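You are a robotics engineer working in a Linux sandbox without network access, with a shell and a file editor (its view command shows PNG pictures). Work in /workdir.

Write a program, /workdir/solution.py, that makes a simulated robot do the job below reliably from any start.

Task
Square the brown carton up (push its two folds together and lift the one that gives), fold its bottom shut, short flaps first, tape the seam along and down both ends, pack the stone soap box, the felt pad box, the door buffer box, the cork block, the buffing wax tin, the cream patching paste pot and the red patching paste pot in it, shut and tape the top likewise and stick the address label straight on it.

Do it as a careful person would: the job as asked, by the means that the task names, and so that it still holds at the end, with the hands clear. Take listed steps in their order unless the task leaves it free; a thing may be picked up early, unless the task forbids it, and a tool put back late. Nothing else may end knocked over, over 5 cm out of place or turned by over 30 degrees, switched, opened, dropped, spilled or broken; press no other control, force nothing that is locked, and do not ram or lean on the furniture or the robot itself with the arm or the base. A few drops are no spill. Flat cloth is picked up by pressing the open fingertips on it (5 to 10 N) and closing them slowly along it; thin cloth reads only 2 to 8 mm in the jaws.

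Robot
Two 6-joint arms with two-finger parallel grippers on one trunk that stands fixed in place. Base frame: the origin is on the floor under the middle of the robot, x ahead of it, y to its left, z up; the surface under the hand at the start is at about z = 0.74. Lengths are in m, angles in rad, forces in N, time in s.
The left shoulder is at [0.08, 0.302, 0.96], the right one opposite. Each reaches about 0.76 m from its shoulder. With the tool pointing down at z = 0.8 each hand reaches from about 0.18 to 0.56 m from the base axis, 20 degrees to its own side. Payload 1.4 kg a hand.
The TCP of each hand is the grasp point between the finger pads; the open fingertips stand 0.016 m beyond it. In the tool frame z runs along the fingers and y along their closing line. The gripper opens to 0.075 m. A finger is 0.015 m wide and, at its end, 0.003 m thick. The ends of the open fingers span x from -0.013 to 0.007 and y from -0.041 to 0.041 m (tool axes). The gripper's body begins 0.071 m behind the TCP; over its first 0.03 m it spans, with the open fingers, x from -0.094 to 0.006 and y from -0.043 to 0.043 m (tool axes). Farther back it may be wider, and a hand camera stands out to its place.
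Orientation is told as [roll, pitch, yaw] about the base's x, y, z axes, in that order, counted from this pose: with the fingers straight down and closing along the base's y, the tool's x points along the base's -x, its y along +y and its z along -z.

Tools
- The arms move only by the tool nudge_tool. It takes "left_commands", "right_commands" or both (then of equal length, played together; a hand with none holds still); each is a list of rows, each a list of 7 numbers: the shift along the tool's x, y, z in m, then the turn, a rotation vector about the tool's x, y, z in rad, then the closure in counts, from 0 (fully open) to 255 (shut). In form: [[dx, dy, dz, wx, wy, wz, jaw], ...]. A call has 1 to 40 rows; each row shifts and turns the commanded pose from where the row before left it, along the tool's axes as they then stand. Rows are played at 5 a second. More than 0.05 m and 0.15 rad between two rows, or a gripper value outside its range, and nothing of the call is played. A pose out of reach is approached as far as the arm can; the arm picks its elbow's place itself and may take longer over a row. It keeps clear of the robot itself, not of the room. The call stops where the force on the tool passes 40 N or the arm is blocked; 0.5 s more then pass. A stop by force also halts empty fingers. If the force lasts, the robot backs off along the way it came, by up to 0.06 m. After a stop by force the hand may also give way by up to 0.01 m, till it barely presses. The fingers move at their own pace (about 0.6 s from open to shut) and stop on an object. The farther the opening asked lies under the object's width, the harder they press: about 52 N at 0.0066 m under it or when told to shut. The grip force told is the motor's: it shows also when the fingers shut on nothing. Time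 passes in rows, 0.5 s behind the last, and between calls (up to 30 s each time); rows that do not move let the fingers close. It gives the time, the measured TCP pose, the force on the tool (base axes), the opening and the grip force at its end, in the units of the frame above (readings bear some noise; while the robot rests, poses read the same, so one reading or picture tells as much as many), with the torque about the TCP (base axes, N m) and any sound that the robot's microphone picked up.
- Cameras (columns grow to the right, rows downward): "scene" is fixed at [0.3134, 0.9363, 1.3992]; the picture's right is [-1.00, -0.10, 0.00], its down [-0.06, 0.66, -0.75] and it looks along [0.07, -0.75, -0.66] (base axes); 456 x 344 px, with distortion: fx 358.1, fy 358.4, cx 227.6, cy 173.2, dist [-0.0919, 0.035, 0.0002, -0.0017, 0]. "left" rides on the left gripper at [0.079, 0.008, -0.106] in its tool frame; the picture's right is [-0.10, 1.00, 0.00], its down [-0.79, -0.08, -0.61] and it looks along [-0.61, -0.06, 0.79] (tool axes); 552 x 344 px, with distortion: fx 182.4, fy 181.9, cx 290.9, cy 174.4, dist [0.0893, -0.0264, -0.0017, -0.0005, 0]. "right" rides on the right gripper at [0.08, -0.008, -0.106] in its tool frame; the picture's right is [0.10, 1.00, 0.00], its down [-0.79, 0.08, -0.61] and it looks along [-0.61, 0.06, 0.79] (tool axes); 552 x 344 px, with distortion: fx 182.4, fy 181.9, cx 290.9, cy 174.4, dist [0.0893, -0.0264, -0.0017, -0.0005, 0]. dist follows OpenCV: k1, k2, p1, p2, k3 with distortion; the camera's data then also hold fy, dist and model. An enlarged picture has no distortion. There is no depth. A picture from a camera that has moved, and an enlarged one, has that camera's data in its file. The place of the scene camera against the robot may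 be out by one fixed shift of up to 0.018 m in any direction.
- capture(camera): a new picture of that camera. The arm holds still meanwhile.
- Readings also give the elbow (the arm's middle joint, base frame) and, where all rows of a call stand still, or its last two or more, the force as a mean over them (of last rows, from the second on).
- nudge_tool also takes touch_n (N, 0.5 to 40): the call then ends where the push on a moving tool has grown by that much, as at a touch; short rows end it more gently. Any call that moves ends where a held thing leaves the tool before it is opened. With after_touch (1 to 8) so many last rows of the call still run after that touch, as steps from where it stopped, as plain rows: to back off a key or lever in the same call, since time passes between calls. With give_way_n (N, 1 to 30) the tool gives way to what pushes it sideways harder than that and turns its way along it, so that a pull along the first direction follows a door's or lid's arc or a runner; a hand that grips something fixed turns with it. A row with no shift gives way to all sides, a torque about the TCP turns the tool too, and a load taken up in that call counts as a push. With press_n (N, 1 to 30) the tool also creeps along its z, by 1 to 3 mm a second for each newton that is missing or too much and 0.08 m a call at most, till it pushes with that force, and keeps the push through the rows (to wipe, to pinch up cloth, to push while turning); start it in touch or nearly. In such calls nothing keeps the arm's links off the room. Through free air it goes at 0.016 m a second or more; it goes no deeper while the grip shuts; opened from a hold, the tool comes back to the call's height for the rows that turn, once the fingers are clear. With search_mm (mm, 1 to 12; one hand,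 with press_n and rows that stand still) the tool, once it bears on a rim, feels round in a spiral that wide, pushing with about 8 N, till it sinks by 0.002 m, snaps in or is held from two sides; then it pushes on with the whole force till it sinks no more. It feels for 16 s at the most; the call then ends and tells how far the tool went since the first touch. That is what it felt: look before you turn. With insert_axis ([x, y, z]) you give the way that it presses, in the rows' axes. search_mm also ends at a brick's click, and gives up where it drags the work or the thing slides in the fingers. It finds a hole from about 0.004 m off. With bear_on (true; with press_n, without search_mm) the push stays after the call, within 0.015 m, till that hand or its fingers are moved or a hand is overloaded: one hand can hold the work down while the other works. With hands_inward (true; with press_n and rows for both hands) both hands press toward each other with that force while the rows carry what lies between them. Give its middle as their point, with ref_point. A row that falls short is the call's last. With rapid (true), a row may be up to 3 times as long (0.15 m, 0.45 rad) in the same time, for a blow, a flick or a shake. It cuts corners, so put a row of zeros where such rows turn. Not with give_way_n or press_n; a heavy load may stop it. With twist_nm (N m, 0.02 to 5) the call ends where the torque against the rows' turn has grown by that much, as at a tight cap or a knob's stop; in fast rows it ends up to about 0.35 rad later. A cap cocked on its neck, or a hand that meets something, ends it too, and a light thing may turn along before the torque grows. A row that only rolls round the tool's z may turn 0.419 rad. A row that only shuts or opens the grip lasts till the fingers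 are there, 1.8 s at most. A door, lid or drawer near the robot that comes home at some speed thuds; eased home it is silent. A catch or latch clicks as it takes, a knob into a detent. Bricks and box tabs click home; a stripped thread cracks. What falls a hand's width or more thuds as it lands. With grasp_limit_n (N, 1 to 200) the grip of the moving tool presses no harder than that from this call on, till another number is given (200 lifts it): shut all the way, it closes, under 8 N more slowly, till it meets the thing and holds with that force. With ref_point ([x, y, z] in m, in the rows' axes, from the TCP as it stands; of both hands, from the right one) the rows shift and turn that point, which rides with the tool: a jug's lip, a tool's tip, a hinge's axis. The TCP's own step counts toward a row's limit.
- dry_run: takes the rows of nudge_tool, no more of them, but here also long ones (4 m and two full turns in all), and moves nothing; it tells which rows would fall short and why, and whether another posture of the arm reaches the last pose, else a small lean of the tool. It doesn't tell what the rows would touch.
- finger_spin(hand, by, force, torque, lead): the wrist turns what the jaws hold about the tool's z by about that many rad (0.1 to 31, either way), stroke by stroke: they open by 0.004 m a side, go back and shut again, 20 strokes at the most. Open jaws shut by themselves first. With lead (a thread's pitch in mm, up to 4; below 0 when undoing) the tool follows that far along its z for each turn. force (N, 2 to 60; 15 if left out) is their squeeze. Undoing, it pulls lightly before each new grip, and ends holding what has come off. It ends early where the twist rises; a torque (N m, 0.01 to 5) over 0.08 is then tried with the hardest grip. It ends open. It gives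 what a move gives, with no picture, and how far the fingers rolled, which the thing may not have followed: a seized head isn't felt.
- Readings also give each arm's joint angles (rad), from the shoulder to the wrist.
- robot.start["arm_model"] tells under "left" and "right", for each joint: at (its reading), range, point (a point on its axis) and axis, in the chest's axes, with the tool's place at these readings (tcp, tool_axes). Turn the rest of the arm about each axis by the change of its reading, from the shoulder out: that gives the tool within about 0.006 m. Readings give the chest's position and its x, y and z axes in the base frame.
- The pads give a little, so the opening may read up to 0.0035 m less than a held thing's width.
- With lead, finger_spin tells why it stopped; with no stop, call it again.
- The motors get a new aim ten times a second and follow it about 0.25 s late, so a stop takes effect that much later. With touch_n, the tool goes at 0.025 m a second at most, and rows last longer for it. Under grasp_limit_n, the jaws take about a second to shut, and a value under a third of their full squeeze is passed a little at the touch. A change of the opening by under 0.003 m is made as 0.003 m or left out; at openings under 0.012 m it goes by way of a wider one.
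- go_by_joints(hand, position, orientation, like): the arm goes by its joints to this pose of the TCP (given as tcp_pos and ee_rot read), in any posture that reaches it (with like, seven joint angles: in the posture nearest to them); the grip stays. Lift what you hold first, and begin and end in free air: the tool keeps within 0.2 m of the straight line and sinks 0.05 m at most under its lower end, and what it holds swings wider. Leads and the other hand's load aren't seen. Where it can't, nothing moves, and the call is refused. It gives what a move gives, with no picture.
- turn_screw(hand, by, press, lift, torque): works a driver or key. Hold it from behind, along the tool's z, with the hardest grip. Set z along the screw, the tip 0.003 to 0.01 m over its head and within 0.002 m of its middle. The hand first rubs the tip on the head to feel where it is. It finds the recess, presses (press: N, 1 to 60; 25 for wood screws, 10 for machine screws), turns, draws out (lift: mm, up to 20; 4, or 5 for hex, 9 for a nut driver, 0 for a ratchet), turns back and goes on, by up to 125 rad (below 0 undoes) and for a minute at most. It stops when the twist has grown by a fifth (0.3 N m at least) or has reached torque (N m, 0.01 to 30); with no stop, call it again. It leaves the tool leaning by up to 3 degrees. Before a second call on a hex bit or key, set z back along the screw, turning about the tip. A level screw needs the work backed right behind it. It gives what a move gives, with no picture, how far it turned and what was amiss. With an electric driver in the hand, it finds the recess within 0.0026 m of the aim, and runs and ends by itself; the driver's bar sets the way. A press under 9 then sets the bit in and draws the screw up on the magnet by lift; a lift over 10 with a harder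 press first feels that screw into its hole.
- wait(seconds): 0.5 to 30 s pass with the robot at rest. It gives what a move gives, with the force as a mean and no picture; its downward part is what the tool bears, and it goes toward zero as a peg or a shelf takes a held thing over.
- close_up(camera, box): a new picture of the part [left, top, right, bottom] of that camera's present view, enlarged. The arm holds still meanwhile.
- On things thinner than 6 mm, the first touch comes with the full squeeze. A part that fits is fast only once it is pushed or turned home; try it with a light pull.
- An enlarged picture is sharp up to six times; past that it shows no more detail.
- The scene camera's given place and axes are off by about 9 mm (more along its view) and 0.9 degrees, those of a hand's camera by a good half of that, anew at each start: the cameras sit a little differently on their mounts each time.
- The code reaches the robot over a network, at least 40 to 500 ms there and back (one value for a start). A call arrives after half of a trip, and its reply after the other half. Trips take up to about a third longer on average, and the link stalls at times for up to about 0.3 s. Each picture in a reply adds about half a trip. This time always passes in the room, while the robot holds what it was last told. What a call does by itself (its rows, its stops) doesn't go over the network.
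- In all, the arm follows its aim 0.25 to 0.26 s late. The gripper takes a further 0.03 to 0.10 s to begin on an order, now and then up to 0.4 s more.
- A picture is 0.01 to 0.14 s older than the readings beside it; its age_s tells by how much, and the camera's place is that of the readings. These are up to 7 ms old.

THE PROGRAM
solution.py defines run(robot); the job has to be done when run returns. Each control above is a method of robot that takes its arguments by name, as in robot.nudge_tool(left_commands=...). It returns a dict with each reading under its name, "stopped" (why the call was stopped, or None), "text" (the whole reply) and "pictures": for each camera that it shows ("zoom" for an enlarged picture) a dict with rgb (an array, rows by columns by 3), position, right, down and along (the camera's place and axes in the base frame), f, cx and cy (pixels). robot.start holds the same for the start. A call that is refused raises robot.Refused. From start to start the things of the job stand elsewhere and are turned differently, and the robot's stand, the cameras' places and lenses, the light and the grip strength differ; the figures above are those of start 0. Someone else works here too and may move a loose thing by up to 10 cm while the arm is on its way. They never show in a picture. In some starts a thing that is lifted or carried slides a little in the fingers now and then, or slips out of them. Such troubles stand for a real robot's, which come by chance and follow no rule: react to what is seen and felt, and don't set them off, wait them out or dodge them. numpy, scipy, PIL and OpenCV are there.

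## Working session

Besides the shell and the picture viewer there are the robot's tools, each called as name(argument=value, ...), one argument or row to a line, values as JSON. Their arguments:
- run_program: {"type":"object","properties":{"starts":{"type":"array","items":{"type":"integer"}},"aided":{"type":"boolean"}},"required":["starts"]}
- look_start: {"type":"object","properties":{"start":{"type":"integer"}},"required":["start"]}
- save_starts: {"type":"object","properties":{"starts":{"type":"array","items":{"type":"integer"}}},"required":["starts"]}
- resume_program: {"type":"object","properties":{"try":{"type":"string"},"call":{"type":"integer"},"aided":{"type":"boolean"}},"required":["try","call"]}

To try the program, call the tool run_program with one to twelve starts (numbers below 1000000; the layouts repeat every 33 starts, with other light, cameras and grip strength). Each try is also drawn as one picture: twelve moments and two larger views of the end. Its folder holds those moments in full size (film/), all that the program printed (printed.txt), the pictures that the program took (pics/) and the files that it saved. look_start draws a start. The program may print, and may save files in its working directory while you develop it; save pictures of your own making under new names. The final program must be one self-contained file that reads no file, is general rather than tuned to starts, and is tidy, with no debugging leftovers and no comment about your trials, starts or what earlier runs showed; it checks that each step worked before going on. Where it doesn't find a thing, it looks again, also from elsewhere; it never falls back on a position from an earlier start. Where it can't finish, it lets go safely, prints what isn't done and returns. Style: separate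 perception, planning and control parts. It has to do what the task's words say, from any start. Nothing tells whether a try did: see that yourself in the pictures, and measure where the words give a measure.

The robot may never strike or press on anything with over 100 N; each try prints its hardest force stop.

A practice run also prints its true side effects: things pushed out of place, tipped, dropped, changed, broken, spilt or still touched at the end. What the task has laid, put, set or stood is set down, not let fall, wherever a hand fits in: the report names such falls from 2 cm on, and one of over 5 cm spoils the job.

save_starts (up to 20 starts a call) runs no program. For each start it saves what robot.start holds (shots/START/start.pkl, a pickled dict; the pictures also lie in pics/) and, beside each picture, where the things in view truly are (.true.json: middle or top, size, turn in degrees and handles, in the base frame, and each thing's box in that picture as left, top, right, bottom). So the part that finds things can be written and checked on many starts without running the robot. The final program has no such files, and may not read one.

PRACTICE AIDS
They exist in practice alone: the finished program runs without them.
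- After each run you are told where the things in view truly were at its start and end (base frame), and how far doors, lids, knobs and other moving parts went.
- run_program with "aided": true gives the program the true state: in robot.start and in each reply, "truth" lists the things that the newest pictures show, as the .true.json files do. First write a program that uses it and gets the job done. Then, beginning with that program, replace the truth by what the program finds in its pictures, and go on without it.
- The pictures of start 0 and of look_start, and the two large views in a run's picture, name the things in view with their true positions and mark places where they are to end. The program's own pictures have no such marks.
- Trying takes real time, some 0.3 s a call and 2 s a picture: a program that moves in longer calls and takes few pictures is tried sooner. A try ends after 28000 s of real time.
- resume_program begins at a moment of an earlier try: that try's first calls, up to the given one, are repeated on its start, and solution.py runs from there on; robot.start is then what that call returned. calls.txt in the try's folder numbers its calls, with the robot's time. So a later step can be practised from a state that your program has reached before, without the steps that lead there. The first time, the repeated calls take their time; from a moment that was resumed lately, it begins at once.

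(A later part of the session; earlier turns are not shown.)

```bash
cd /workdir; cat src/70_flow.py
```

```text
def until(done, move, tries, complaint):
    """Repeat a move, which looks at what it has done, until that is as it should be."""
    for _ in range(tries):
        if done():
            return
        move()
    if not done():
        raise Trouble(complaint)


class Job:
    """The steps of the job. Each does what is left of it, looks at the result, and tries again where that falls short."""

    def __init__(self, robot):
        self.rig = Rig(robot)
        self.hands = Hands(self.rig)
        self.places = {}                                  # of the goods on the bench, the flat carton, the gun and the label
        self.eyes = self.bench = self.board = self.stations = self.carton = self.gun_home = self.gun_spot = None

    def note(self, thing, place):
        """Remember where a thing is; with None, that it isn't on the bench."""
        self.places.pop(thing, None)
        self.hands.blocks.pop(thing, None)
        if place:
            self.places[thing], self.hands.blocks[thing] = place, block_of(thing, place)

    def blocks_but(self, *things):
        return [block for thing, block in self.hands.blocks.items() if thing not in things]

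    def loose_goods(self):
        return [good for good in GOODS if good in self.places]

    # Mishaps ----------------------------------------------------------------------------------------------------------

    def carry_out(self, step):
        """Do a step, and go on with it after a halt."""
        stop = None
        for _ in range(5):
            try:
                if stop:
                    self.recover(stop)
                return step()
            except Stopped as halt:
                stop = halt
        raise stop

    def attempt(self, move, *arguments):
        """Make a move whose result is looked at anyway, recovering if it is halted."""
        try:
            return move(*arguments)
        except Stopped as stop:
            return self.recover(stop)

    def recover(self, stop):
        """Back off, put what the hands hold back where it came from, and find what they have dropped."""
        lost = isinstance(stop, Dropped) and self.hands.emptied(stop.hand)
        if lost:
            self.note(lost.thing, Place(self.rig.tip(stop.hand), 0))
        self.hands.back_off()
        self.put_back()
        if lost:
            self.find(lost.thing)

    def put_back(self):
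        for hand, hold in list(self.hands.held.items()):
            self.set_down(hand, hold.place, hold.pose)

    def set_down(self, hand, place, pose):
        thing = self.hands.held[hand].thing
        try:
            self.hands.set_down(hand, pose)
        finally:
            if hand not in self.hands.held:
                self.note(thing, place)

    def let_go(self):
        """Put down what a hand still holds, and take both hands clear."""
        for move in (self.hands.back_off, self.put_back, lambda: self.hands.go(**ASIDE)):
            try:
                move()
            except (Trouble, self.rig.robot.Refused) as trouble:
                print(f'While letting go: {trouble}.')

    # Looking ----------------------------------------------------------------------------------------------------------

    def survey(self):
        """Calibrate the arms on a look round, and find the things in its pictures."""
        rig = self.rig
        calibration = Calibration(rig.arms)
        for poses in [[(pose[:3], facing(0, *pose[3:])) for pose in pair] for pair in SURVEY] + [REST.values()]:
            self.hands.go(OPEN, **dict(zip(HANDS, poses)))
            for hand in HANDS:
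                calibration.add(rig.look(hand))
                if sum(mark[0] == hand for mark in calibration.marks) < 4:
                    calibration.add_fingers(rig.look(hand, FINGER_BOX))
        if calibration.solve() > 0.0015:
            raise Trouble("the hand cameras' pictures of the bench don't agree")
        for hand in HANDS:
            rig.arms[hand].goal = rig.pose(hand)
        self.eyes = Eyes(rig, calibration.views)
        self.take_stock([self.eyes.sight_of(view) for view in calibration.views])

    def take_stock(self, sights):
        self.bench, self.board = find_bench(sights), find_board(sights)
        if self.board:
            self.hands.blocks['board'] = self.board
        self.stations = Stations(self.bench, self.board.front if self.board else np.inf)
        for thing, place in find_things(FIGURES, sights, self.room_for(*FIGURES), 0.72).items():
            self.note(thing, place)
        for thing in FIGURES:
            if thing not in self.places:
                self.find(thing)

    def room_for(self, *things):
        """A test of points: on the bench, not behind the leaflet, and not where another thing is."""
        others = [place.centre for thing, place in self.places.items() if thing not in things]

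        def allowed(points):
            tests = [self.bench.inside(points) > -0.005, *(np.linalg.norm(points - other, axis=-1) > 0.03 for other in others)]
            return np.all(tests + ([self.board.behind.level_distances(points) > 0] if self.board else []), 0)

        return allowed

    def search(self, thing):
        """Look for a thing where it last was, from several sides, and then all over the bench. Returns whether it is found."""
        hand, other = HANDS[::-1] if thing in ('gun', 'label') else HANDS
        poses = view_poses(hand, self.places[thing].centre, 0.38, 25) if thing in self.places else []
        poses += [view_poses(hand, np.array([x, y * SIDE[hand], BENCH]), 0.38, 25)[0] for x, y in SEARCH_POINTS]
        self.hands.go(**{other: ASIDE[other]})
        sights = []
        for pose, enough in zip(poses, [0.85] * 2 + [0.72] * (len(poses) - 3) + [0.6]):
            self.attempt(lambda: self.hands.go(0, **{hand: pose}))
            sights.append(self.eyes.look(hand))
            place = find_things([thing], sights, self.room_for(thing), enough).get(thing)
            if place:
                self.note(thing, None if thing in GOODS and self.carton and self.carton.encloses(place) else place)
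                return True
        return False

    def find(self, thing):
        if not self.search(thing):
            raise Trouble(f"the {thing} can't be found")

    def still_there(self, thing, *hands, reach=0.02):
        """Look at a thing from where these hands are. Returns how it fits if it is as it was, and else finds it anew."""
        figure, old = FIGURES[thing], self.places[thing]
        found = (fit_near if thing in GOODS else fit)(figure.shape, [self.eyes.look(hand) for hand in hands], old, reach,
                                                      min(figure.swing, 15))
        if not found.beats(0.87 if thing == 'gun' else 0.66):
            return self.find(thing)
        self.note(thing, found.place)
        return found if found.place.near(old, 0.02, 10) else None

    def see_carton(self, *expected, **flaps):
        """Find the carton in the best fitting of the expected states; flaps gives ranges for angles that aren't known."""
        self.note('flat', None)
        blocks = {('carton', i): carton.block() for i, carton in enumerate(expected)}
        self.hands.blocks.pop('carton', None)
        self.hands.blocks.update(blocks)
        middle = expected[0].place.at(z=(BENCH + expected[0].block().top) / 2)
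        for poses, radius in zip(LOOKOUTS, (0.22, 0.33, 0.33)):
            self.attempt(lambda: self.hands.go(0, **poses))
            sights = [self.eyes.look(hand, middle, radius) for hand in HANDS]
            for reach, swing in ((0.035, 14), (0.13, 45)):
                carton, found = max((fit_carton(carton, sights, reach, swing, flaps) for carton in expected),
                                    key=lambda pair: pair[1].score)
                if found.edges > 0.45:
                    for name in blocks:
                        del self.hands.blocks[name]
                    self.carton, self.hands.blocks['carton'] = carton, carton.block()
                    return sights
        raise Trouble("the carton can't be made out")

    # The goods and the gun --------------------------------------------------------------------------------------------

    def move_good(self, good, to_pack, keep_clear=()):
        """Pack a good, or set it down where it is handier and off these blocks.

        Returns False if there is no way to do that now; else the good's place, or its being gone, tells how it went."""
        blocks, spot = self.blocks_but(good), None
        grasp = find_grasp(good, self.places[good], blocks, to_pack)
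        if not grasp and not to_pack:
            return self.pull_nearer(good)
        if not to_pack:
            spot = find_spot(grasp, self.stations.spots, blocks, list(keep_clear), True)
            spot = spot or keep_clear and find_spot(grasp, self.stations.spots, blocks, list(keep_clear), False)
        if not grasp or not (to_pack or spot):
            return False
        self.attempt(self.carry_good, grasp, spot)
        if to_pack:
            self.see_carton(self.carton)
        return True

    def pull_nearer(self, good):
        """Slide a good that lies far off toward the robot. Returns whether that was tried."""
        place = self.places[good]
        way = norm(at_height(place.centre - shoulder_of('left'), 0)) > 0.6 and tug_way(good, place, self.blocks_but(good))
        if way:
            self.attempt(self.hands.tug, way)
            self.note(good, Place(place.centre + way[2][0] - way[1][0], place.yaw))
            self.find(good)
        return bool(way)

    def carry_good(self, grasp, spot):
        good, hands = grasp.good, self.hands
        place, rise, low = self.places[good], 0.0, grasp.pitch > 42
        if low:                              # there the camera will be too low to make the good out, so it looks beforehand
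            self.find(good)
            if not self.places[good].near(place, 0.015, 15):
                return
            self.note(good, place)
        hands.go(grasp.opening, left=hover('left', grasp.taking(place)))
        self.rig.settle('left')
        if not low:
            found = self.still_there(good, 'left')
            if not (found and fits(grasp.taking(found.place), grasp.opening, self.blocks_but(good), 0.003)):
                return
            place, rise = found.place, found.rise
        if not hands.lift_good(grasp, place, rise):
            return self.find(good)
        self.note(good, None)
        if spot:
            self.set_down('left', *spot)
            return
        hands.put_in(grasp, self.carton.place)
        if not in_slot(good, SLOTS[good].place(self.carton.place), SLOTS[good].floor, self.eyes.look('left')):
            self.search(good)

    def take_gun(self, to_work):
        """Returns a picture of it in the hand, from before it was lifted."""
        for _ in range(5):
            self.hands.go(GUN_OPENING, right=shifted(handle_pose(self.places['gun'], to_work), Z * 0.09))
            if self.still_there('gun', 'right') and self.hands.grip_gun(self.places['gun'], to_work):
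                self.gun_home = self.gun_home or self.places['gun']
                self.note('gun', None)
                sight = self.eyes.look('right')
                self.hands.lift_gun(to_work)
                return sight
        raise Trouble("the tape gun can't be taken up")

    def move_gun(self, place):
        def move():
            self.take_gun(False)
            self.set_down('right', place, handle_pose(place, False))
            self.still_there('gun', 'right')

        until(lambda: self.places['gun'].near(place, 0.018, 10), move, 3, "the tape gun can't be laid in its place")

    def make_room(self):
        """Lay the gun aside so that it can be taken up for work, and clear the middle of the bench of goods."""
        self.gun_spot = self.gun_spot or find_gun_spot(self.bench, self.blocks_but('gun'))
        if self.gun_spot is None:
            raise Trouble('there is no room to turn the tape gun')
        self.move_gun(self.gun_spot)
        self.hands.go(right=ASIDE['right'])
        zones = [self.stations.room] + [block_of('flat', self.places['flat'].toward(self.stations.flat, part)) for part in (0.3, 0.65)]

        def in_the_way():
            return [good for good in GOODS
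                    if min(zone.level_distances(good.outline(self.places[good], BENCH)).min() for zone in zones) < 0.003]

        until(lambda: not in_the_way(), lambda: any(self.move_good(good, False, zones) for good in in_the_way()), 14,
              "the goods can't be cleared out of the carton's way")

    # The carton -------------------------------------------------------------------------------------------------------

    def bring_flat(self):
        """Slide the flat carton to where both hands reach its folds."""
        end = self.stations.flat

        def see():
            self.hands.go(0, **REST)
            self.still_there('flat', *HANDS, reach=0.05)

        def drag():
            start = self.places['flat']
            self.hands.go(0, **{hand: within_reach(hand, shifted(drag_way(hand, start, end)[0], Z * 0.1)) for hand in HANDS})
            self.attempt(self.hands.drag_flat, start, end)
            self.note('flat', end)
            see()

        see()
        until(lambda: self.places['flat'].near(end, 0.022, 6), drag, 6, "the flat carton can't be brought within reach")
        return self.places['flat']

    def square_up(self):
        def raise_walls():
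            flat = self.bring_flat()
            at_fold = self.attempt(self.hands.push_folds, flat)
            if at_fold:
                self.attempt(self.hands.raise_walls, flat, at_fold, 45)
                self.see_carton(Carton(flat.moved(FLAT_WALL + 0.012), 'bottom', True))

        until(lambda: self.carton, raise_walls, 9, 'neither fold gives')
        self.keep_square()

    def keep_square(self):
        """Bend the lying tube's walls past square again for as long as they lean."""
        def bend():
            shear = self.carton.angles['shear']
            start = self.carton.place.moved(-FLAT_WALL - HALF_WIDTH * sind(shear))
            flat = start.moved(min(0, (self.stations.flat.centre - start.centre) @ start.left) - 0.008)
            self.attempt(self.hands.take_folds, start, flat, 90 + shear)
            self.see_carton(self.carton.changed(flat.moved(FLAT_WALL + 0.012), shear=0))

        until(lambda: self.carton.angles['shear'] > -7, bend, 4, "the carton doesn't stay square")

    def roll(self, after):
        """A quarter turn away from the robot."""
        def turn():
            if self.carton.lying:
                self.keep_square()
            self.attempt(self.hands.clamp, self.carton, roll_steps(self.carton, after.place))
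            self.see_carton(after, self.carton)

        until(lambda: self.carton.lying == after.lying, turn, 4, "the carton can't be turned over")

    def stand_up(self):
        self.roll(Carton(self.stations.fold, 'bottom', False))

    def turn_over(self):
        if self.carton.end == 'bottom':
            self.roll(Carton(self.stations.lying, 'top', True))
        self.roll(Carton(self.stations.pack, 'top', False))

    def slide_to(self, place, distance=0.015, degrees=6):
        def slide():
            self.attempt(self.hands.clamp, self.carton, slide_steps(self.carton, place))
            self.see_carton(self.carton.changed(place), self.carton)

        until(lambda: self.carton.place.near(place, distance, degrees), slide, 5, "the carton can't be slid into place")

    def fold(self, flaps, station, peak, seconds, rest, enough):
        """At a station, bend two flaps to a peak, from which they spring back to about rest, until both stay past enough."""
        def bend():
            self.slide_to(*station)
            self.attempt(self.hands.fold_pair, self.carton, flaps == SHORT_FLAPS, peak, seconds)
            self.see_carton(self.carton.changed(**dict.fromkeys(flaps, rest)),
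                            **dict.fromkeys(flaps, (min(rest - 25, 0), max(rest + 25, 0))))

        until(lambda: all(self.carton.angles[name] / enough > 1 for name in flaps), bend, 4, "the flaps don't stay where they are bent")

    def fold_shut(self):
        self.fold(SHORT_FLAPS, (self.stations.fold if self.carton.end == 'bottom' else self.stations.pack, 0.03, 9), 151, 20, 90, 78)
        self.fold(LONG_FLAPS, (self.stations.tape[self.carton.end],), 92, 4, 52, 35)

    def tape(self):
        def lay_tape():
            self.slide_to(self.stations.tape[self.carton.end], 0.025, 9)
            carton = self.carton
            self.hands.go(left=ASIDE['left'])
            if not self.places['gun'].near(self.gun_spot, 0.03, 15):
                self.move_gun(self.gun_spot)
            self.attempt(self.work_gun)
            self.attempt(self.put_back)
            self.see_carton(carton.changed(far=90, near=90), carton.changed(far=55, near=55))

        until(lambda: self.carton.is_shut() and self.taped(), lay_tape, 7, "the tape doesn't lie along the seam and down both ends")

    def work_gun(self):
        """Run the gun over the carton, allowing for how it shifts in the fingers on the way there, unless that is too much."""
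        first, seat = self.take_gun(True), np.zeros(2)
        self.hands.go(right=Seam(self.carton, seat).pose(-0.2, 0.035, 5))
        for _ in range(4):
            self.hands.ready_gun(Seam(self.carton, seat))
            aimed, seat = seat, gun_seat(first, self.eyes.look('right'))
            if all(abs(seat - aimed) < (0.004, 1.5)):
                return self.hands.run_tape(Seam(self.carton, aimed))
            if any(abs(seat) > (0.022, 9)):
                break

    def taped(self):
        carton = self.carton
        self.hands.go(left=REST['left'], right=end_view(carton.place))
        left, right = [self.eyes.look(hand, carton.place.at(0.05 * SIDE[hand], 0, RIM[carton.end] - 0.02), 0.16) for hand in HANDS]
        return min(max(tape_cover(carton, sight, 0) for sight in (left, right)),
                   tape_cover(carton, left, 1), tape_cover(carton, right, -1)) > 0.7

    def pack(self):
        def pack_one():
            self.slide_to(self.stations.pack, 0.03, 9)
            loose = self.loose_goods()
            ready = [good for good in loose if SLOTS[good].on not in loose]
            if any(self.move_good(good, True) or self.move_good(good, False) for good in ready):
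                return
            waiting = [good for good in loose if good not in ready + shifted_aside]
            if not waiting:
                raise Trouble('some goods are out of reach: ' + ', '.join(map(str, loose)))
            shifted_aside.append(waiting[0])
            self.move_good(waiting[0], False)

        shifted_aside = []
        self.fold(SHORT_FLAPS, (self.stations.pack,), -90, 6, -50, -30)
        until(lambda: not self.loose_goods(), pack_one, 24, "the goods can't all be packed")

    def put_gun_back(self):
        self.slide_to(label_plan(self.places['label'], self.stations.labels)[0])
        self.move_gun(self.gun_home)

    def take_label(self):
        """Peel the label off its feeder. Returns how far the fingers are skewed on it."""
        for _ in range(4):
            self.slide_to(label_plan(self.places['label'], self.stations.labels)[0])
            self.hands.go(LABEL_OPENING, right=view_poses('right', self.places['label'].at(z=FEEDER_TOP), 0.2, 30)[0])
            if not self.still_there('label', 'right'):
                continue
            label = self.places['label']
            _, tilt, skew = label_plan(label, [self.carton.place])
            self.hands.peel_label(label, peel_way(label, tilt, skew))
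            if not fit(FIGURES['label'].shape, [self.eyes.look('right')], label, 0.012, 5).beats(0.8):
                return skew
            self.hands.emptied('right')
        raise Trouble("the label can't be taken")

    def stick_label(self):
        if not self.label_lies(self.see_carton(self.carton), 0.05, 40):
            skew = self.take_label()
            self.attempt(self.hands.lay_label, self.carton.place, lay_way(self.carton.place, skew))
        self.attempt(self.hands.rub_label, self.carton.place)
        if not self.label_lies(self.see_carton(self.carton), 0.03, 8):
            raise Trouble("the label doesn't lie straight on the carton")

    def label_lies(self, sights, distance, degrees):
        place = Place(self.carton.place.at(0, LABEL_ACROSS), self.carton.place.yaw + 90)
        found = fit(label_figure(RIM['top'] + CARD).shape, sights, place, 0.05, 40)
        return found.beats(0.66) and found.place.near(place, distance, degrees)


def run(robot):
    job = Job(robot)
    steps = [('find the things', job.survey), ('make room', job.make_room), ('square the carton up', job.square_up),
             ('stand it up', job.stand_up), ('fold its bottom shut', job.fold_shut), ('tape the bottom', job.tape),
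             ('turn it over', job.turn_over), ('pack it', job.pack), ('fold its top shut', job.fold_shut),
             ('tape the top', job.tape), ('put the tape gun back', job.put_gun_back), ('stick the label on', job.stick_label)]
    for i, (_, step) in enumerate(steps):
        try:
            job.carry_out(step)
        except (Trouble, robot.Refused) as trouble:
            print(f'Stopped: {trouble}. Not done: ' + ', '.join(what for what, _ in steps[i:]) + '.')
            break
    job.let_go()
```

```bash
cd /workdir; cat dev/dbg.py | head -120; grep -h -i "squeeze\|uneven" runs/12[123]_*/log.txt runs/119_*/log.txt | head -80
```

```text
import time,pickle,os,sys,json,traceback
import job
from job import *
np.set_printoptions(precision=4,suppress=True,linewidth=200)
_log=[None]
def log(*a):
    if _log[0] is None: _log[0]=open('log.txt','a')
    print(*a,file=_log[0],flush=True)
class D: cv=[];sounds=True;n=0;T={};all=[];tag='';keep=True;verbose=False;split=0;strict=True;when=lambda fr:True;fix=(.009,.001,1.2)
_call=Rig.call;_look=Rig.look;_play=Rig.play
def note(r):
    for t in r.get('truth',[]):
        t=dict(t)
        for k in ('centre','top'):
            if k in t: t[k]=(about_z(rad(D.fix[2]))@t[k]+[D.fix[0],D.fix[1],0]).round(4).tolist()
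        if 'yaw' in t: t['yaw']+=D.fix[2]
        D.T[t['name'].replace('brown carton ','')]=dict(t,n=D.n)
    if 'truth' in r: D.all=r['truth']
def call(s,tool,**k):
    r=_call(s,tool,**k);D.n+=1;note(r)
    for l in r.get('text','').split('\n'):
        if l and ':' not in l[:45] and 'joints allow' not in l and tool not in('capture','close_up'): log(f'    #{D.n} NOTE',l)
    if r.get('heard') and D.sounds and set(str(r['heard']).replace(',','').split())-{'rip'}: log(f'    #{D.n} heard',r['heard'])
    return r
def look(s,camera,box=None):
    v=_look(s,camera,box)
    if D.keep:
        os.makedirs('v',exist_ok=True);nm=f"v/{D.n:03d}_{camera[0]}{'z' if box is not None else ''}_{sys._getframe(2).f_code.co_name[:8]}"
        cv2.imwrite(nm+'.png',v.rgb[...,::-1]);pickle.dump((v,D.all),open(nm+'.pkl','wb'));v.name=nm
    return v
def caller():
    fr=sys._getframe(2)
    while fr.f_code.co_name in('each','go','attempt','<listcomp>','settle','<lambda>'): fr=fr.f_back
    return fr
def play(s,*paths,**k):
    fr=caller();tag=fr.f_code.co_name
    for p in paths:
        m=min(reach_margin(p.hand,r[0]) for r in p.rows)
        if m<0: log('  !! margin',tag,fr.f_lineno,p.hand,round(m,2),[np.degrees(solve_arm(p.hand,r[0])[0]).round() for r in p.rows if reach_margin(p.hand,r[0])==m][0])
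    n=max(len(p.rows) for p in paths)
    if D.split and n>2*D.split and D.verbose and tag in D.verbose and D.when(fr) and sys._getframe(1).f_code.co_name!='go':
        import copy
        for i in range(0,n,D.split):
            qs=[copy.copy(p) for p in paths]
            for q in qs: q.rows=q.rows[i:i+D.split] or q.rows[-1:]
            _play(s,*qs,**k)
            if tag=='roll':
                L=fr.f_locals;p,R=s.pose('right');q=p+R@L['seam'].roller-L['carton'].centre;L['top']=L['seam'].top
                log('   roller %.0f %.0f %.0f'%(q@L['carton'].left*1e3,q@L['carton'].far*1e3,(q[2]+BENCH-L['top'])*1e3),s.reply.get('heard'),np.round(s.reply['right_wrist_force']))
            else: D.each(s,f' .{i+D.split}',[p.hand for p in paths])
        return
    try: _play(s,*paths,**k)
    except Stopped as e:
        log(f'  STOP #{D.n} {tag}:{fr.f_lineno}',str(e)[:150]);show(s,'   ',[p.hand for p in paths]);raise
    if tag=='push_folds':
        L=fr.f_locals
        if 'at_fold' not in L: D.pf=['z%.1f'%(s.miss('right')[2]*1e3)]
        elif s.arms['right'].push.any(): D.pf.append('%s s%.0f'%((s.miss('right')*1e3).round().astype(int),L['span']()*1e3))
    if tag=='clamp' and 'first' in fr.f_locals and s.arms['left'].push.any() and fr.f_locals['carton'].is_tube():
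        L=fr.f_locals;log(f'#{D.n} squeeze %.1f'%(((s.miss('right')-s.miss('left'))@L['across']-2*L['allowance'])*1e3),state().split('|')[0])
    if tag=='roll' and 'seam' in fr.f_locals:
        L=fr.f_locals;p,R=s.pose('right');q=p+R@L['seam'].roller-L['carton'].centre;L['top']=L['seam'].top
        tag='roll %.0f %.0f %.0f'%(q@L['carton'].left*1e3,q@L['carton'].far*1e3,(q[2]+BENCH-L['top'])*1e3)
    if D.verbose is True or D.verbose and tag.split()[0] in D.verbose and D.when(fr): show(s,tag,[p.hand for p in paths],True)
D.each=lambda *a:show(*a)
Rig.call=call;Rig.look=look;Rig.play=play
def state():
    o=[]
    for k,t in D.T.items():
        if t['n']>=D.n and 'now' in t and abs(t['now'])>2.5 and 'wall' not in k and not('bottom' in k and abs(t['now']-90)<1): o.append(f"{''.join(w[0] for w in k.split())}={t['now']:.0f}")
    if any(k.endswith('wall') and t['n']>=D.n for k,t in D.T.items()) and abs(shear())>3: o.append(f'W={90-shear():.1f}')
    t=D.T.get('brown carton')
    if t and t['n']>=D.n: o.append(f"|{[round(x*1000) for x in t['centre']]} y{t['yaw']:.0f} t{t['tilt']}")
    return ' '.join(sorted(o))
def show(g,tag='',hands=HANDS,st=True):
    o=f"#{D.n} t={g.reply['clock']:.0f} {tag}"
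    for h in hands:
        p,R=g.pose(h)
        o+=f" {h[0].upper()}{(p*1000).round().astype(int).tolist()} e{(g.miss(h)*1000).round().astype(int).tolist()} F{np.round(g.reply[h+'_wrist_force']).astype(int).tolist()} w{g.width(h)*1000:.0f}"
    log((o+(' '+state() if st else '')).replace(', ',','))
def ckpt(obj,name):
    g=obj if isinstance(obj,Rig) else obj.rig
    rb,rp=g.robot,g.reply;g.robot=None;g.reply={k:v for k,v in rp.items() if k!='pictures'}
    pickle.dump((obj,D.n,D.T,D.all,D.fix),open(f'ck_{name}.pkl','wb'));g.robot,g.reply=rb,rp
    log('CKPT',name,'call',D.n,'t',rp['clock'])
def restore(robot,path):
    obj,D.n,D.T,D.all,D.fix=pickle.load(open('/workdir/runs/'+path,'rb'))
    (obj if isinstance(obj,Rig) else obj.rig).robot=robot
    return remap(obj)
def shear():
    ws=[(v['n'],v['now'] if 'back' not in k else 180-v['now']) for k,v in D.T.items() if k.endswith('wall')]
    return 90-max(ws)[1]
def t_flat():
    t=D.T['brown carton'];return Place(t['centre'],t['yaw']+90)
def t_lying():
    t=D.T['brown carton'];p=Place(t['centre'],wrap(t['yaw']+90,180));return Place(p.at(-0.0765*sind(shear())),p.yaw)
def t_stand():
    t=D.T['brown carton'];sh=shear();a=wrap(t['yaw']+90,180);fr=np.array(t['centre']);i=np.array(D.T['inside']['top'])
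    s=np.sign((i-fr)@heading(a));return Place(fr+s*0.0765*heading(a-sh),a-sh/2)
def t_gun():
    t=D.T['red tape gun'];p=Place(t['centre'],t['yaw']);return Place(p.at(0.008,0.033),p.yaw)
def zoom(g,point,half,cam='scene'):
    v=g.lenses[cam] if cam=='scene' else g.look(cam)
    u=v.project(np.array(point,float));r=half*v.lens[0,0]/norm(point-v.position);H,W=v.rgb.shape[:2]
    return g.look(cam,[max(0,u[0]-r*1.3),max(0,u[1]-r),min(W,u[0]+r*1.3),min(H,u[1]+r)])
def edge(c,d): return Place(c.at(0,d),c.yaw)
def t_up():
    t=D.T['brown carton'];a=t['yaw']+90
    return Place(np.array(t['centre'])-.0765*heading(a-shear()*0),a)
def fmt(p): return '(%.0f,%.0f,%.1f)'%(p.centre[0]*1e3,p.centre[1]*1e3,p.yaw)
def tplace(t): return Place(about_z(rad(D.fix[2]))@t['centre']+[D.fix[0],D.fix[1],0],t['yaw']+D.fix[2]+90*(t['size'][0]<t['size'][1]))
def t_inside(c):
    o=[]
    for t in D.all:
        if any(w in t['name'] for w in('box','pot','tin','cork')):
            p=about_z(rad(D.fix[2]))@t['centre']+[D.fix[0],D.fix[1],0]-c.centre
            if norm(p[:2])<.13: o.append('%s(%.0f,%.0f,%.0f y%.0f t%d)'%(t['name'][:4],p@c.left*1e3,p@c.far*1e3,(p[2]-t['size'][2]/2)*1e3,wrap(t['yaw']+D.fix[2]-c.yaw-90*(t['size'][0]>=t['size'][1]),180),t['tilt']))
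    return ' '.join(o)
def align(j):
    "rigid shift from truth to the robot's frame, from the goods as found"
#104 squeeze 2.0 
#114 squeeze 2.7 
#116 squeeze -1.6 
#185 squeeze 3.5 
#187 squeeze 1.8 
#102 squeeze 4.3 
#104 squeeze -0.1 
#103 squeeze 1.1 
#125 squeeze 2.9 
#131 squeeze 2.4 
#133 squeeze -0.3 
#153 squeeze 5.1 
#155 squeeze 4.2 
#157 squeeze -5.9 
#116 squeeze 2.0 
#124 squeeze 1.1 
#139 squeeze 7.3 
#141 squeeze -0.6 
#153 squeeze 3.3 
#155 squeeze 3.1 
#157 squeeze 8.2 
#181 squeeze -3.9 
#183 squeeze 12.3 
#218 squeeze -1.0 
#220 squeeze 6.1 
#222 squeeze 12.3 
#153 squeeze 3.3 
#113 squeeze 1.1 
#111 squeeze 5.2 
#113 squeeze -1.0 
#98 squeeze 2.7 
#100 squeeze 2.1 
#102 squeeze -0.2 
#152 squeeze 4.5 
#154 squeeze 1.0 
#117 squeeze 6.1 
#119 squeeze 0.8 
#142 squeeze -3.3 
#144 squeeze 0.6 
#123 squeeze 3.1 
#125 squeeze 2.5 
#127 squeeze 0.2 
#127 squeeze 2.8 
```

```bash
cd /workdir; cat src/10_geometry.py src/15_things.py
```

```text
# ======================================================================================================================
# Geometry
# ======================================================================================================================

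X, Y, Z = np.eye(3)
ZERO = np.zeros(3)
HANDS = ('left', 'right')
SIDE = {'left': 1.0, 'right': -1.0}
BENCH = 0.74

# The arm: joint ranges, link lengths, and the TCP as seen from the wrist's centre (tool axes).
LIMITS = np.array([[-2.583, 3.019], [-1.535, 2.059], [0.035, 3.054], [-1.535, 1.535], [0.035, 3.106], [-2.059, 2.059]])
UPPER, FORE, FORE_RISE, WRIST = 0.264, float(np.hypot(0.245, 0.06)), float(np.arctan2(0.06, 0.245)), 0.074
HAND = np.array([0.044, 0.0, 0.1663])
TIP = np.array([0.0, 0.0, 0.016])
CAMERA = np.array([0.08, 0.0, -0.106])
CAMERA_CUBE = np.array([0.088, 0.0, -0.124])
FINGER_END = np.array([0.0065, 0.003, 0.0])      # half the size of the shut fingers' end
OPEN = 0.075
DOWN = np.diag([-1.0, 1.0, -1.0])


def rad(degrees):
    return np.radians(degrees)


def sind(degrees):
    return np.sin(np.radians(degrees))


def cosd(degrees):
    return np.cos(np.radians(degrees))


def tand(degrees):
    return np.tan(np.radians(degrees))


def wrap(degrees, period=360.0):
    return (degrees + period / 2) % period - period / 2


def norm(v):
    return float(np.linalg.norm(v))


def unit(v):
    v = np.asarray(v, float)
    return v / np.linalg.norm(v)


def cross(a, b):
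    return np.array([a[1] * b[2] - a[2] * b[1], a[2] * b[0] - a[0] * b[2], a[0] * b[1] - a[1] * b[0]])


def about_x(angle):
    c, s = np.cos(angle), np.sin(angle)
    return np.array([[1, 0, 0], [0, c, -s], [0, s, c]])


def about_y(angle):
    c, s = np.cos(angle), np.sin(angle)
    return np.array([[c, 0, s], [0, 1, 0], [-s, 0, c]])


def about_z(angle):
    c, s = np.cos(angle), np.sin(angle)
    return np.array([[c, -s, 0], [s, c, 0], [0, 0, 1]])


def turned(vector):
    return Rotation.from_rotvec(vector).as_matrix()


def rotvec(matrix):
    return Rotation.from_matrix(matrix).as_rotvec()


def angle_between(a, b):
    return float(np.arccos(np.clip(((a * b).sum() - 1) / 2, -1, 1)))


def heading(degrees):
    return np.array([cosd(degrees), sind(degrees), 0.0])


def bearing(v):
    return float(np.degrees(np.arctan2(v[1], v[0])))


def at_height(point, z):
    return np.array([point[0], point[1], z])


def facing(yaw=0.0, pitch=0.0, roll=0.0, spin=0.0):
    """Tool axes from degrees: fingers down, then pitched along the heading yaw and rolled to its left."""
    return about_z(rad(yaw)) @ about_y(-rad(pitch)) @ about_x(rad(roll)) @ about_z(rad(spin)) @ DOWN


def pointing(along, camera_side):
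    """Tool axes with the fingers along one direction and the camera as near to another as can be."""
    z = unit(along)
    x = unit(camera_side - z * (z @ camera_side))
    return np.column_stack([x, cross(z, x), z])


def with_point(point, axes, local=TIP):
    """The tool pose that puts a point of the tool (by default the fingertips' middle) on a point of the room."""
    return np.asarray(point, float) - axes @ local, axes


def shifted(pose, by):
    return pose[0] + by, pose[1]


def between(a, b, part):
    return a[0] + (b[0] - a[0]) * part, turned(rotvec(b[1] @ a[1].T) * part) @ a[1]


def shoulder_of(hand):
    return np.array([0.06, 0.3 * SIDE[hand], 0.96])


def chain(hand, q):
    """The pivots and axes of the six joints, and the tool pose."""
    s = SIDE[hand]
    base = about_z(-s * q[0])
    shoulder = shoulder_of(hand) + base[:, 0] * 0.02
    elbow = shoulder + (base @ about_y(q[1]))[:, 2] * UPPER
    wrist = elbow + base @ about_y(q[1] + q[2] - np.pi / 2) @ [0.245, 0, 0.06]
    pitched = base @ about_y(q[1] + q[2] + q[3] - np.pi / 2)
    centre = wrist + pitched[:, 0] * WRIST
    swung = pitched @ about_z(s * (q[4] - np.pi / 2))
    axes = swung @ about_x(-s * q[5]) @ np.array([[0, 0, 1.0], [0, 1, 0], [-1, 0, 0]])
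    pivots = np.array([shoulder_of(hand), shoulder, elbow, wrist, centre, centre])
    joint_axes = np.array([-s * Z, base[:, 1], base[:, 1], base[:, 1], s * pitched[:, 2], -s * swung[:, 0]])
    return pivots, joint_axes, (centre + axes @ HAND, axes)


def solve_arm(hand, pose):
    """Elbow-up joint angles for a tool pose, and their least margin to a limit (below zero: out of reach)."""
    s = SIDE[hand]
    centre = pose[0] - pose[1] @ HAND - shoulder_of(hand)
    yaw = np.arctan2(centre[1], centre[0])
    local = about_z(-yaw) @ pose[1]
    swing = np.arcsin(np.clip(local[1, 2], -1, 1))
    pitch = np.arctan2(-local[2, 2], local[0, 2])
    if pitch < -np.pi / 2:
        pitch += 2 * np.pi
    rest = (about_y(pitch) @ about_z(swing)).T @ local
    out = np.hypot(centre[0], centre[1]) - 0.02 - WRIST * np.cos(pitch)
    up = centre[2] + WRIST * np.sin(pitch)
    slack = UPPER + FORE - np.hypot(out, up)
    span = np.clip(np.hypot(out, up), 0.03, UPPER + FORE - 1e-6)
    lift = np.arctan2(out, up) - np.arccos((UPPER ** 2 + span ** 2 - FORE ** 2) / (2 * UPPER * span))
    bend = np.pi - np.arccos((UPPER ** 2 + FORE ** 2 - span ** 2) / (2 * UPPER * FORE)) + FORE_RISE
    q = np.array([-s * yaw, lift, bend, pitch - lift - bend + np.pi / 2, np.pi / 2 + s * swing,
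                  -s * np.arctan2(rest[2, 1], rest[1, 1])])
    return q, float(min(np.min(q - LIMITS[:, 0]), np.min(LIMITS[:, 1] - q), slack * 10))


def reach_margin(hand, pose):
    return solve_arm(hand, pose)[1]


def joint_torques(hand, q, loads=()):
    """The moment about each joint of the arm's own weight, and that of forces [(force, tool point)] it exerts."""
    pivots, joint_axes, (tcp, axes) = chain(hand, q)
    masses = [(1, 1.47, (pivots[1] + pivots[2]) / 2), (2, 0.98, (pivots[2] + pivots[3]) / 2),
              (3, 0.47, (pivots[3] + pivots[4]) / 2), (4, 0.4, pivots[4] + axes[:, 2] * 0.02),
              (5, 0.7, pivots[4] + axes @ [0.01, 0, 0.09])]
    weight = np.zeros(6)
    for j in range(1, 6):
        lever = sum(mass * (middle - pivots[j]) for link, mass, middle in masses if link >= j)
        weight[j] = 9.81 * (lever[0] * joint_axes[j][1] - lever[1] * joint_axes[j][0])
    exerted = np.zeros(6)
    for force, point in loads:
        exerted += np.cross(joint_axes, tcp + axes @ point - pivots) @ force
    return weight, exerted


def hand_hull(opening):
    """Balls (tool point, radius) that cover the fingers, the gripper's body and the camera."""
    balls = [(*CAMERA_CUBE, 0.02), (0.045, 0, -0.11, 0.01), (-0.045, 0, -0.125, 0.042)]
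    half = opening / 2
    for side in (-1, 1):
        balls += [(0, side * (half + 0.002), 0.011, 0.005), (-0.008, side * (half + 0.004), -0.012, 0.01),
                  (-0.03, side * (half + 0.004), -0.025, 0.01), (-0.008, side * (half + 0.01), -0.045, 0.014),
                  (-0.05, side * (half + 0.01), -0.047, 0.014), (-0.078, side * (half + 0.014), -0.066, 0.014),
                  (-0.008, side * (half + 0.014), -0.07, 0.014), (-0.008, side * 0.03, -0.08, 0.014),
                  (-0.082, side * 0.03, -0.08, 0.014)]
    return np.array(balls)


def arm_balls(hand, pose, hull):
    """Middles and radii of balls that cover the hand, the wrist with its motor, the forearm and the elbow."""
    pivots, joint_axes, _ = chain(hand, solve_arm(hand, pose)[0])
    elbow, wrist, centre = pivots[2:5]
    crook = wrist + turned(joint_axes[1] * FORE_RISE) @ unit(elbow - wrist) * 0.245
    links = [centre, centre + joint_axes[4] * SIDE[hand] * 0.06, wrist, (2 * wrist + crook) / 3, (wrist + 2 * crook) / 3,
             crook, elbow]
    return (np.vstack([pose[0] + hull[:, :3] @ pose[1].T, links]),
            np.append(hull[:, 3], [0.045, 0.04, 0.045, 0.045, 0.045, 0.055, 0.055]))


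# The carton: half the distances between its walls' middles, and its other sizes.
HALF_LENGTH, HALF_WIDTH, WALL, FLAP, CARD = 0.112, 0.0765, 0.101, 0.0755, 0.0035
END_WALL = 0.15
SHORT_FLAPS, LONG_FLAPS = ('left', 'right'), ('far', 'near')
RIM = {'bottom': BENCH + 0.1765, 'top': BENCH + 0.1045}           # the long flaps' hinges while that end is up
SHORT_DROP = 0.004                                                # the short flaps' hinges lie that much lower
FLAT_HALF, FLAT_TOP = 0.185, BENCH + 0.011                        # the flat carton
FLAT_WALL = 0.075                                                 # how far left of its middle is that of its lower long wall

# The tape gun lying on its side, as (left, far) from its roll's middle; far is from the handle to the roll.
HANDLE_LEFT, HANDLE_HEIGHT, GUN_HEIGHT = -0.027, BENCH + 0.025, BENCH + 0.029
CARRY_GRIP, WORK_GRIP = -0.10, -0.085
ROLLER_AT, ROLLER = (-0.060, 0.107), 0.0115
ROLL, HUB, ROLL_TOP = 0.054, 0.036, BENCH + 0.053
GUN_WEIGHT, GOOD_WEIGHT = 4.0, 0.8
TAIL = 0.055                                                      # how far the tape runs down each end

# The label on its feeder, whose middle lies beyond the label's.
LABEL_LENGTH, LABEL_WIDTH, FEEDER_TOP, FEEDER_BEYOND = 0.114, 0.076, BENCH + 0.075, 0.0265

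# The bench, and the leaflet that leans back on it.
BENCH_HALF, BOARD_LENGTH, BOARD_LEAN, BOARD_TOP = 0.654, 0.42, 0.135, BENCH + 0.265


class Place:
    """A place on the bench with a heading: far is along it, left is across it."""

    def __init__(self, centre, yaw):
        self.centre, self.yaw = at_height(centre, BENCH), float(yaw)
        self.far, self.left = heading(yaw), heading(yaw + 90)

    def at(self, left=0.0, far=0.0, z=BENCH):
        return at_height(self.centre + self.left * left + self.far * far, z)

    def moved(self, left=0.0, far=0.0):
        return Place(self.at(left, far), self.yaw)

    def near(self, other, distance, degrees, period=360):
        return norm(other.centre - self.centre) < distance and abs(wrap(other.yaw - self.yaw, period)) < degrees

    def toward(self, other, part):
        return Place(self.centre + (other.centre - self.centre) * part, self.yaw + wrap(other.yaw - self.yaw) * part)


class Bench(Place):
    """The bench, from the middle of its near edge."""

    def inside(self, points):
        """How far points lie inside its near edge and its ends."""
        return np.minimum((points - self.centre) @ self.far, BENCH_HALF - np.abs((points - self.centre) @ self.left))


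class Block:
    """An upright box on the bench that the arms keep clear of; its upright edges may be rounded."""

    def __init__(self, place, half_left, half_far, top, rounding=0.0):
        self.place, self.half, self.top, self.rounding = place, np.array([half_left, half_far]), top, rounding

    def level_distances(self, points):
        offsets = points - self.place.centre
        beyond = np.abs(np.stack([offsets @ self.place.left, offsets @ self.place.far], -1)) - self.half + self.rounding
        return np.linalg.norm(np.maximum(beyond, 0), axis=-1) + np.minimum(beyond.max(-1), 0) - self.rounding

    def distances(self, points):
        level, up = self.level_distances(points), points[..., 2] - self.top
        return np.hypot(np.maximum(level, 0), np.maximum(up, 0)) + np.minimum(np.maximum(level, up), 0)


class Board(Block):
    """The leaflet: its face leans back from its lower edge."""

    def __init__(self, edge):
        super().__init__(edge.moved(0, 0.095), BOARD_LENGTH / 2, 0.1, BOARD_TOP)
        self.behind = Block(edge.moved(0, 0.3), BOARD_LENGTH / 2 + 0.01, 0.31, BOARD_TOP)
        self.front = min(edge.at(side * BOARD_LENGTH / 2)[0] for side in (-1, 1))

    def distances(self, points):
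        back = np.interp(points[..., 2:], [BENCH, BOARD_TOP], [0, 0.85 * BOARD_LEAN])
        return super().distances(points - self.place.far * back)


class Carton:
    """The squared carton. Its open end is up or, while it lies, toward the robot.

    end is 'bottom' or 'top': which that end is. Its flaps' angles are counted inward from straight."""

    def __init__(self, place, end, lying, **angles):
        self.place, self.end, self.lying = place, end, lying
        self.angles = {'shear': 0.0, 'left': 0.0, 'right': 0.0, 'far': 0.0, 'near': 0.0, **angles}

    def changed(self, place=None, **angles):
        return Carton(place or self.place, self.end, self.lying, **{**self.angles, **angles})

    def is_tube(self):
        """Whether no flap keeps it square yet."""
        return self.end == 'bottom' and self.angles['left'] < 45

    def is_shut(self):
        return self.angles['far'] == self.angles['near'] == 90

    def encloses(self, place):
        return Block(self.place, HALF_LENGTH, HALF_WIDTH, BENCH).level_distances(place.centre) < 0

    def block(self):
        if self.lying:
            shear = abs(self.angles['shear'])
            return Block(self.place, HALF_LENGTH + 0.005 + HALF_WIDTH * sind(shear), WALL / 2 + FLAP,
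                         BENCH + 2 * HALF_WIDTH * cosd(shear) + CARD)
        flaps = [self.angles[name] for name in SHORT_FLAPS + LONG_FLAPS]
        return Block(self.place, HALF_LENGTH + 0.004 + FLAP * sind(max(0, -min(flaps))), HALF_WIDTH + 0.004,
                     RIM[self.end] + CARD + FLAP * max(0, *cosd(flaps)))

    def panels(self):
        """Each wall and flap: its name, its corners (far, left, z), and which of its edges show."""
        left = HALF_LENGTH + 0.001
        far, skew = HALF_WIDTH * cosd(self.angles['shear']) + 0.001, HALF_WIDTH * sind(self.angles['shear'])
        ring = np.array([(far, left + skew, 0), (far, skew - left, 0), (-far, -left - skew, 0), (-far, left - skew, 0)])
        rim, panels = RIM[self.end], []
        for i, name in enumerate(('far', 'right', 'near', 'left')):
            a, b, angle = ring[i], ring[(i + 1) % 4], self.angles[name]
            hinge, bent = Z * (rim - SHORT_DROP * (i % 2) * (not self.is_shut())), abs(angle) > 15
            flap = FLAP * (Z * cosd(angle) + unit(cross(b - a, Z)) * sind(angle))
            panels.append(('wall', [a + Z * BENCH, b + Z * BENCH, b + hinge, a + hinge], (0, 1, 2, 3) if bent else (0, 1, 3)))
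            panels.append((name, [a + hinge, b + hinge, b + hinge + flap, a + hinge + flap], () if self.is_shut() else (1, 2, 3)))
        if self.lying:
            panels = [(name, [(rim - WALL / 2 - z, y, BENCH + far + 0.001 + x) for x, y, z in corners], edges)
                      for name, corners, edges in panels]
        elif self.end == 'top':
            panels.append(('floor', ring + Z * (BENCH + 0.004), ()))
        return panels


class Good:
    """One of the things to pack. Its place's heading is along its length."""

    def __init__(self, name, colour, length, width, height):
        self.name, self.colour, self.round = name, colour, length == width
        self.length, self.width, self.height = length, width, height

    def __str__(self):
        return self.name

    def block(self, place):
        return Block(place, self.width / 2, self.length / 2, BENCH + self.height, self.round * self.width / 2)

    def outline(self, place, z):
        turns = np.arange(0, 360, 15) if self.round else (45, 135, 225, 315)
        size = 0.5 if self.round else 0.5 ** 0.5
        return np.array([place.at(size * self.width * sind(turn), size * self.length * cosd(turn), z) for turn in turns])


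SOAP, FELT, BUFFERS, CORK, TIN, CREAM_POT, RED_POT = GOODS = [
    Good('stone soap box', 'blue', 0.075, 0.048, 0.028), Good('felt pad box', 'green', 0.062, 0.045, 0.032),
    Good('door buffer box', 'white', 0.055, 0.04, 0.025), Good('cork block', 'cork', 0.07, 0.045, 0.026),
    Good('buffing wax tin', 'yellow', 0.054, 0.054, 0.03), Good('cream patching paste pot', 'cream', 0.046, 0.046, 0.04),
    Good('red patching paste pot', 'clay', 0.046, 0.046, 0.04)]
TRUNK = Block(Place(ZERO, 0), 0.42, 0.15, 0.9)
SHOULDERS = {hand: Block(Place(shoulder_of(hand), 0), 0.08, 0.08, 1.3, 0.08) for hand in HANDS}


def block_of(thing, place):
    """The block that a good, the 'flat' carton, the 'gun' or the 'label' on its feeder takes up."""
    if thing == 'flat':
        return Block(place, FLAT_HALF, WALL / 2 + FLAP, FLAT_TOP - 0.003)
    if thing == 'gun':
        return Block(place.moved(-0.008, -0.036), 0.063, 0.154, ROLL_TOP + 0.005, 0.03)
    if thing == 'label':
        return Block(place.moved(0, FEEDER_BEYOND - 0.012), 0.06, 0.073, FEEDER_TOP)
    return thing.block(place)
```

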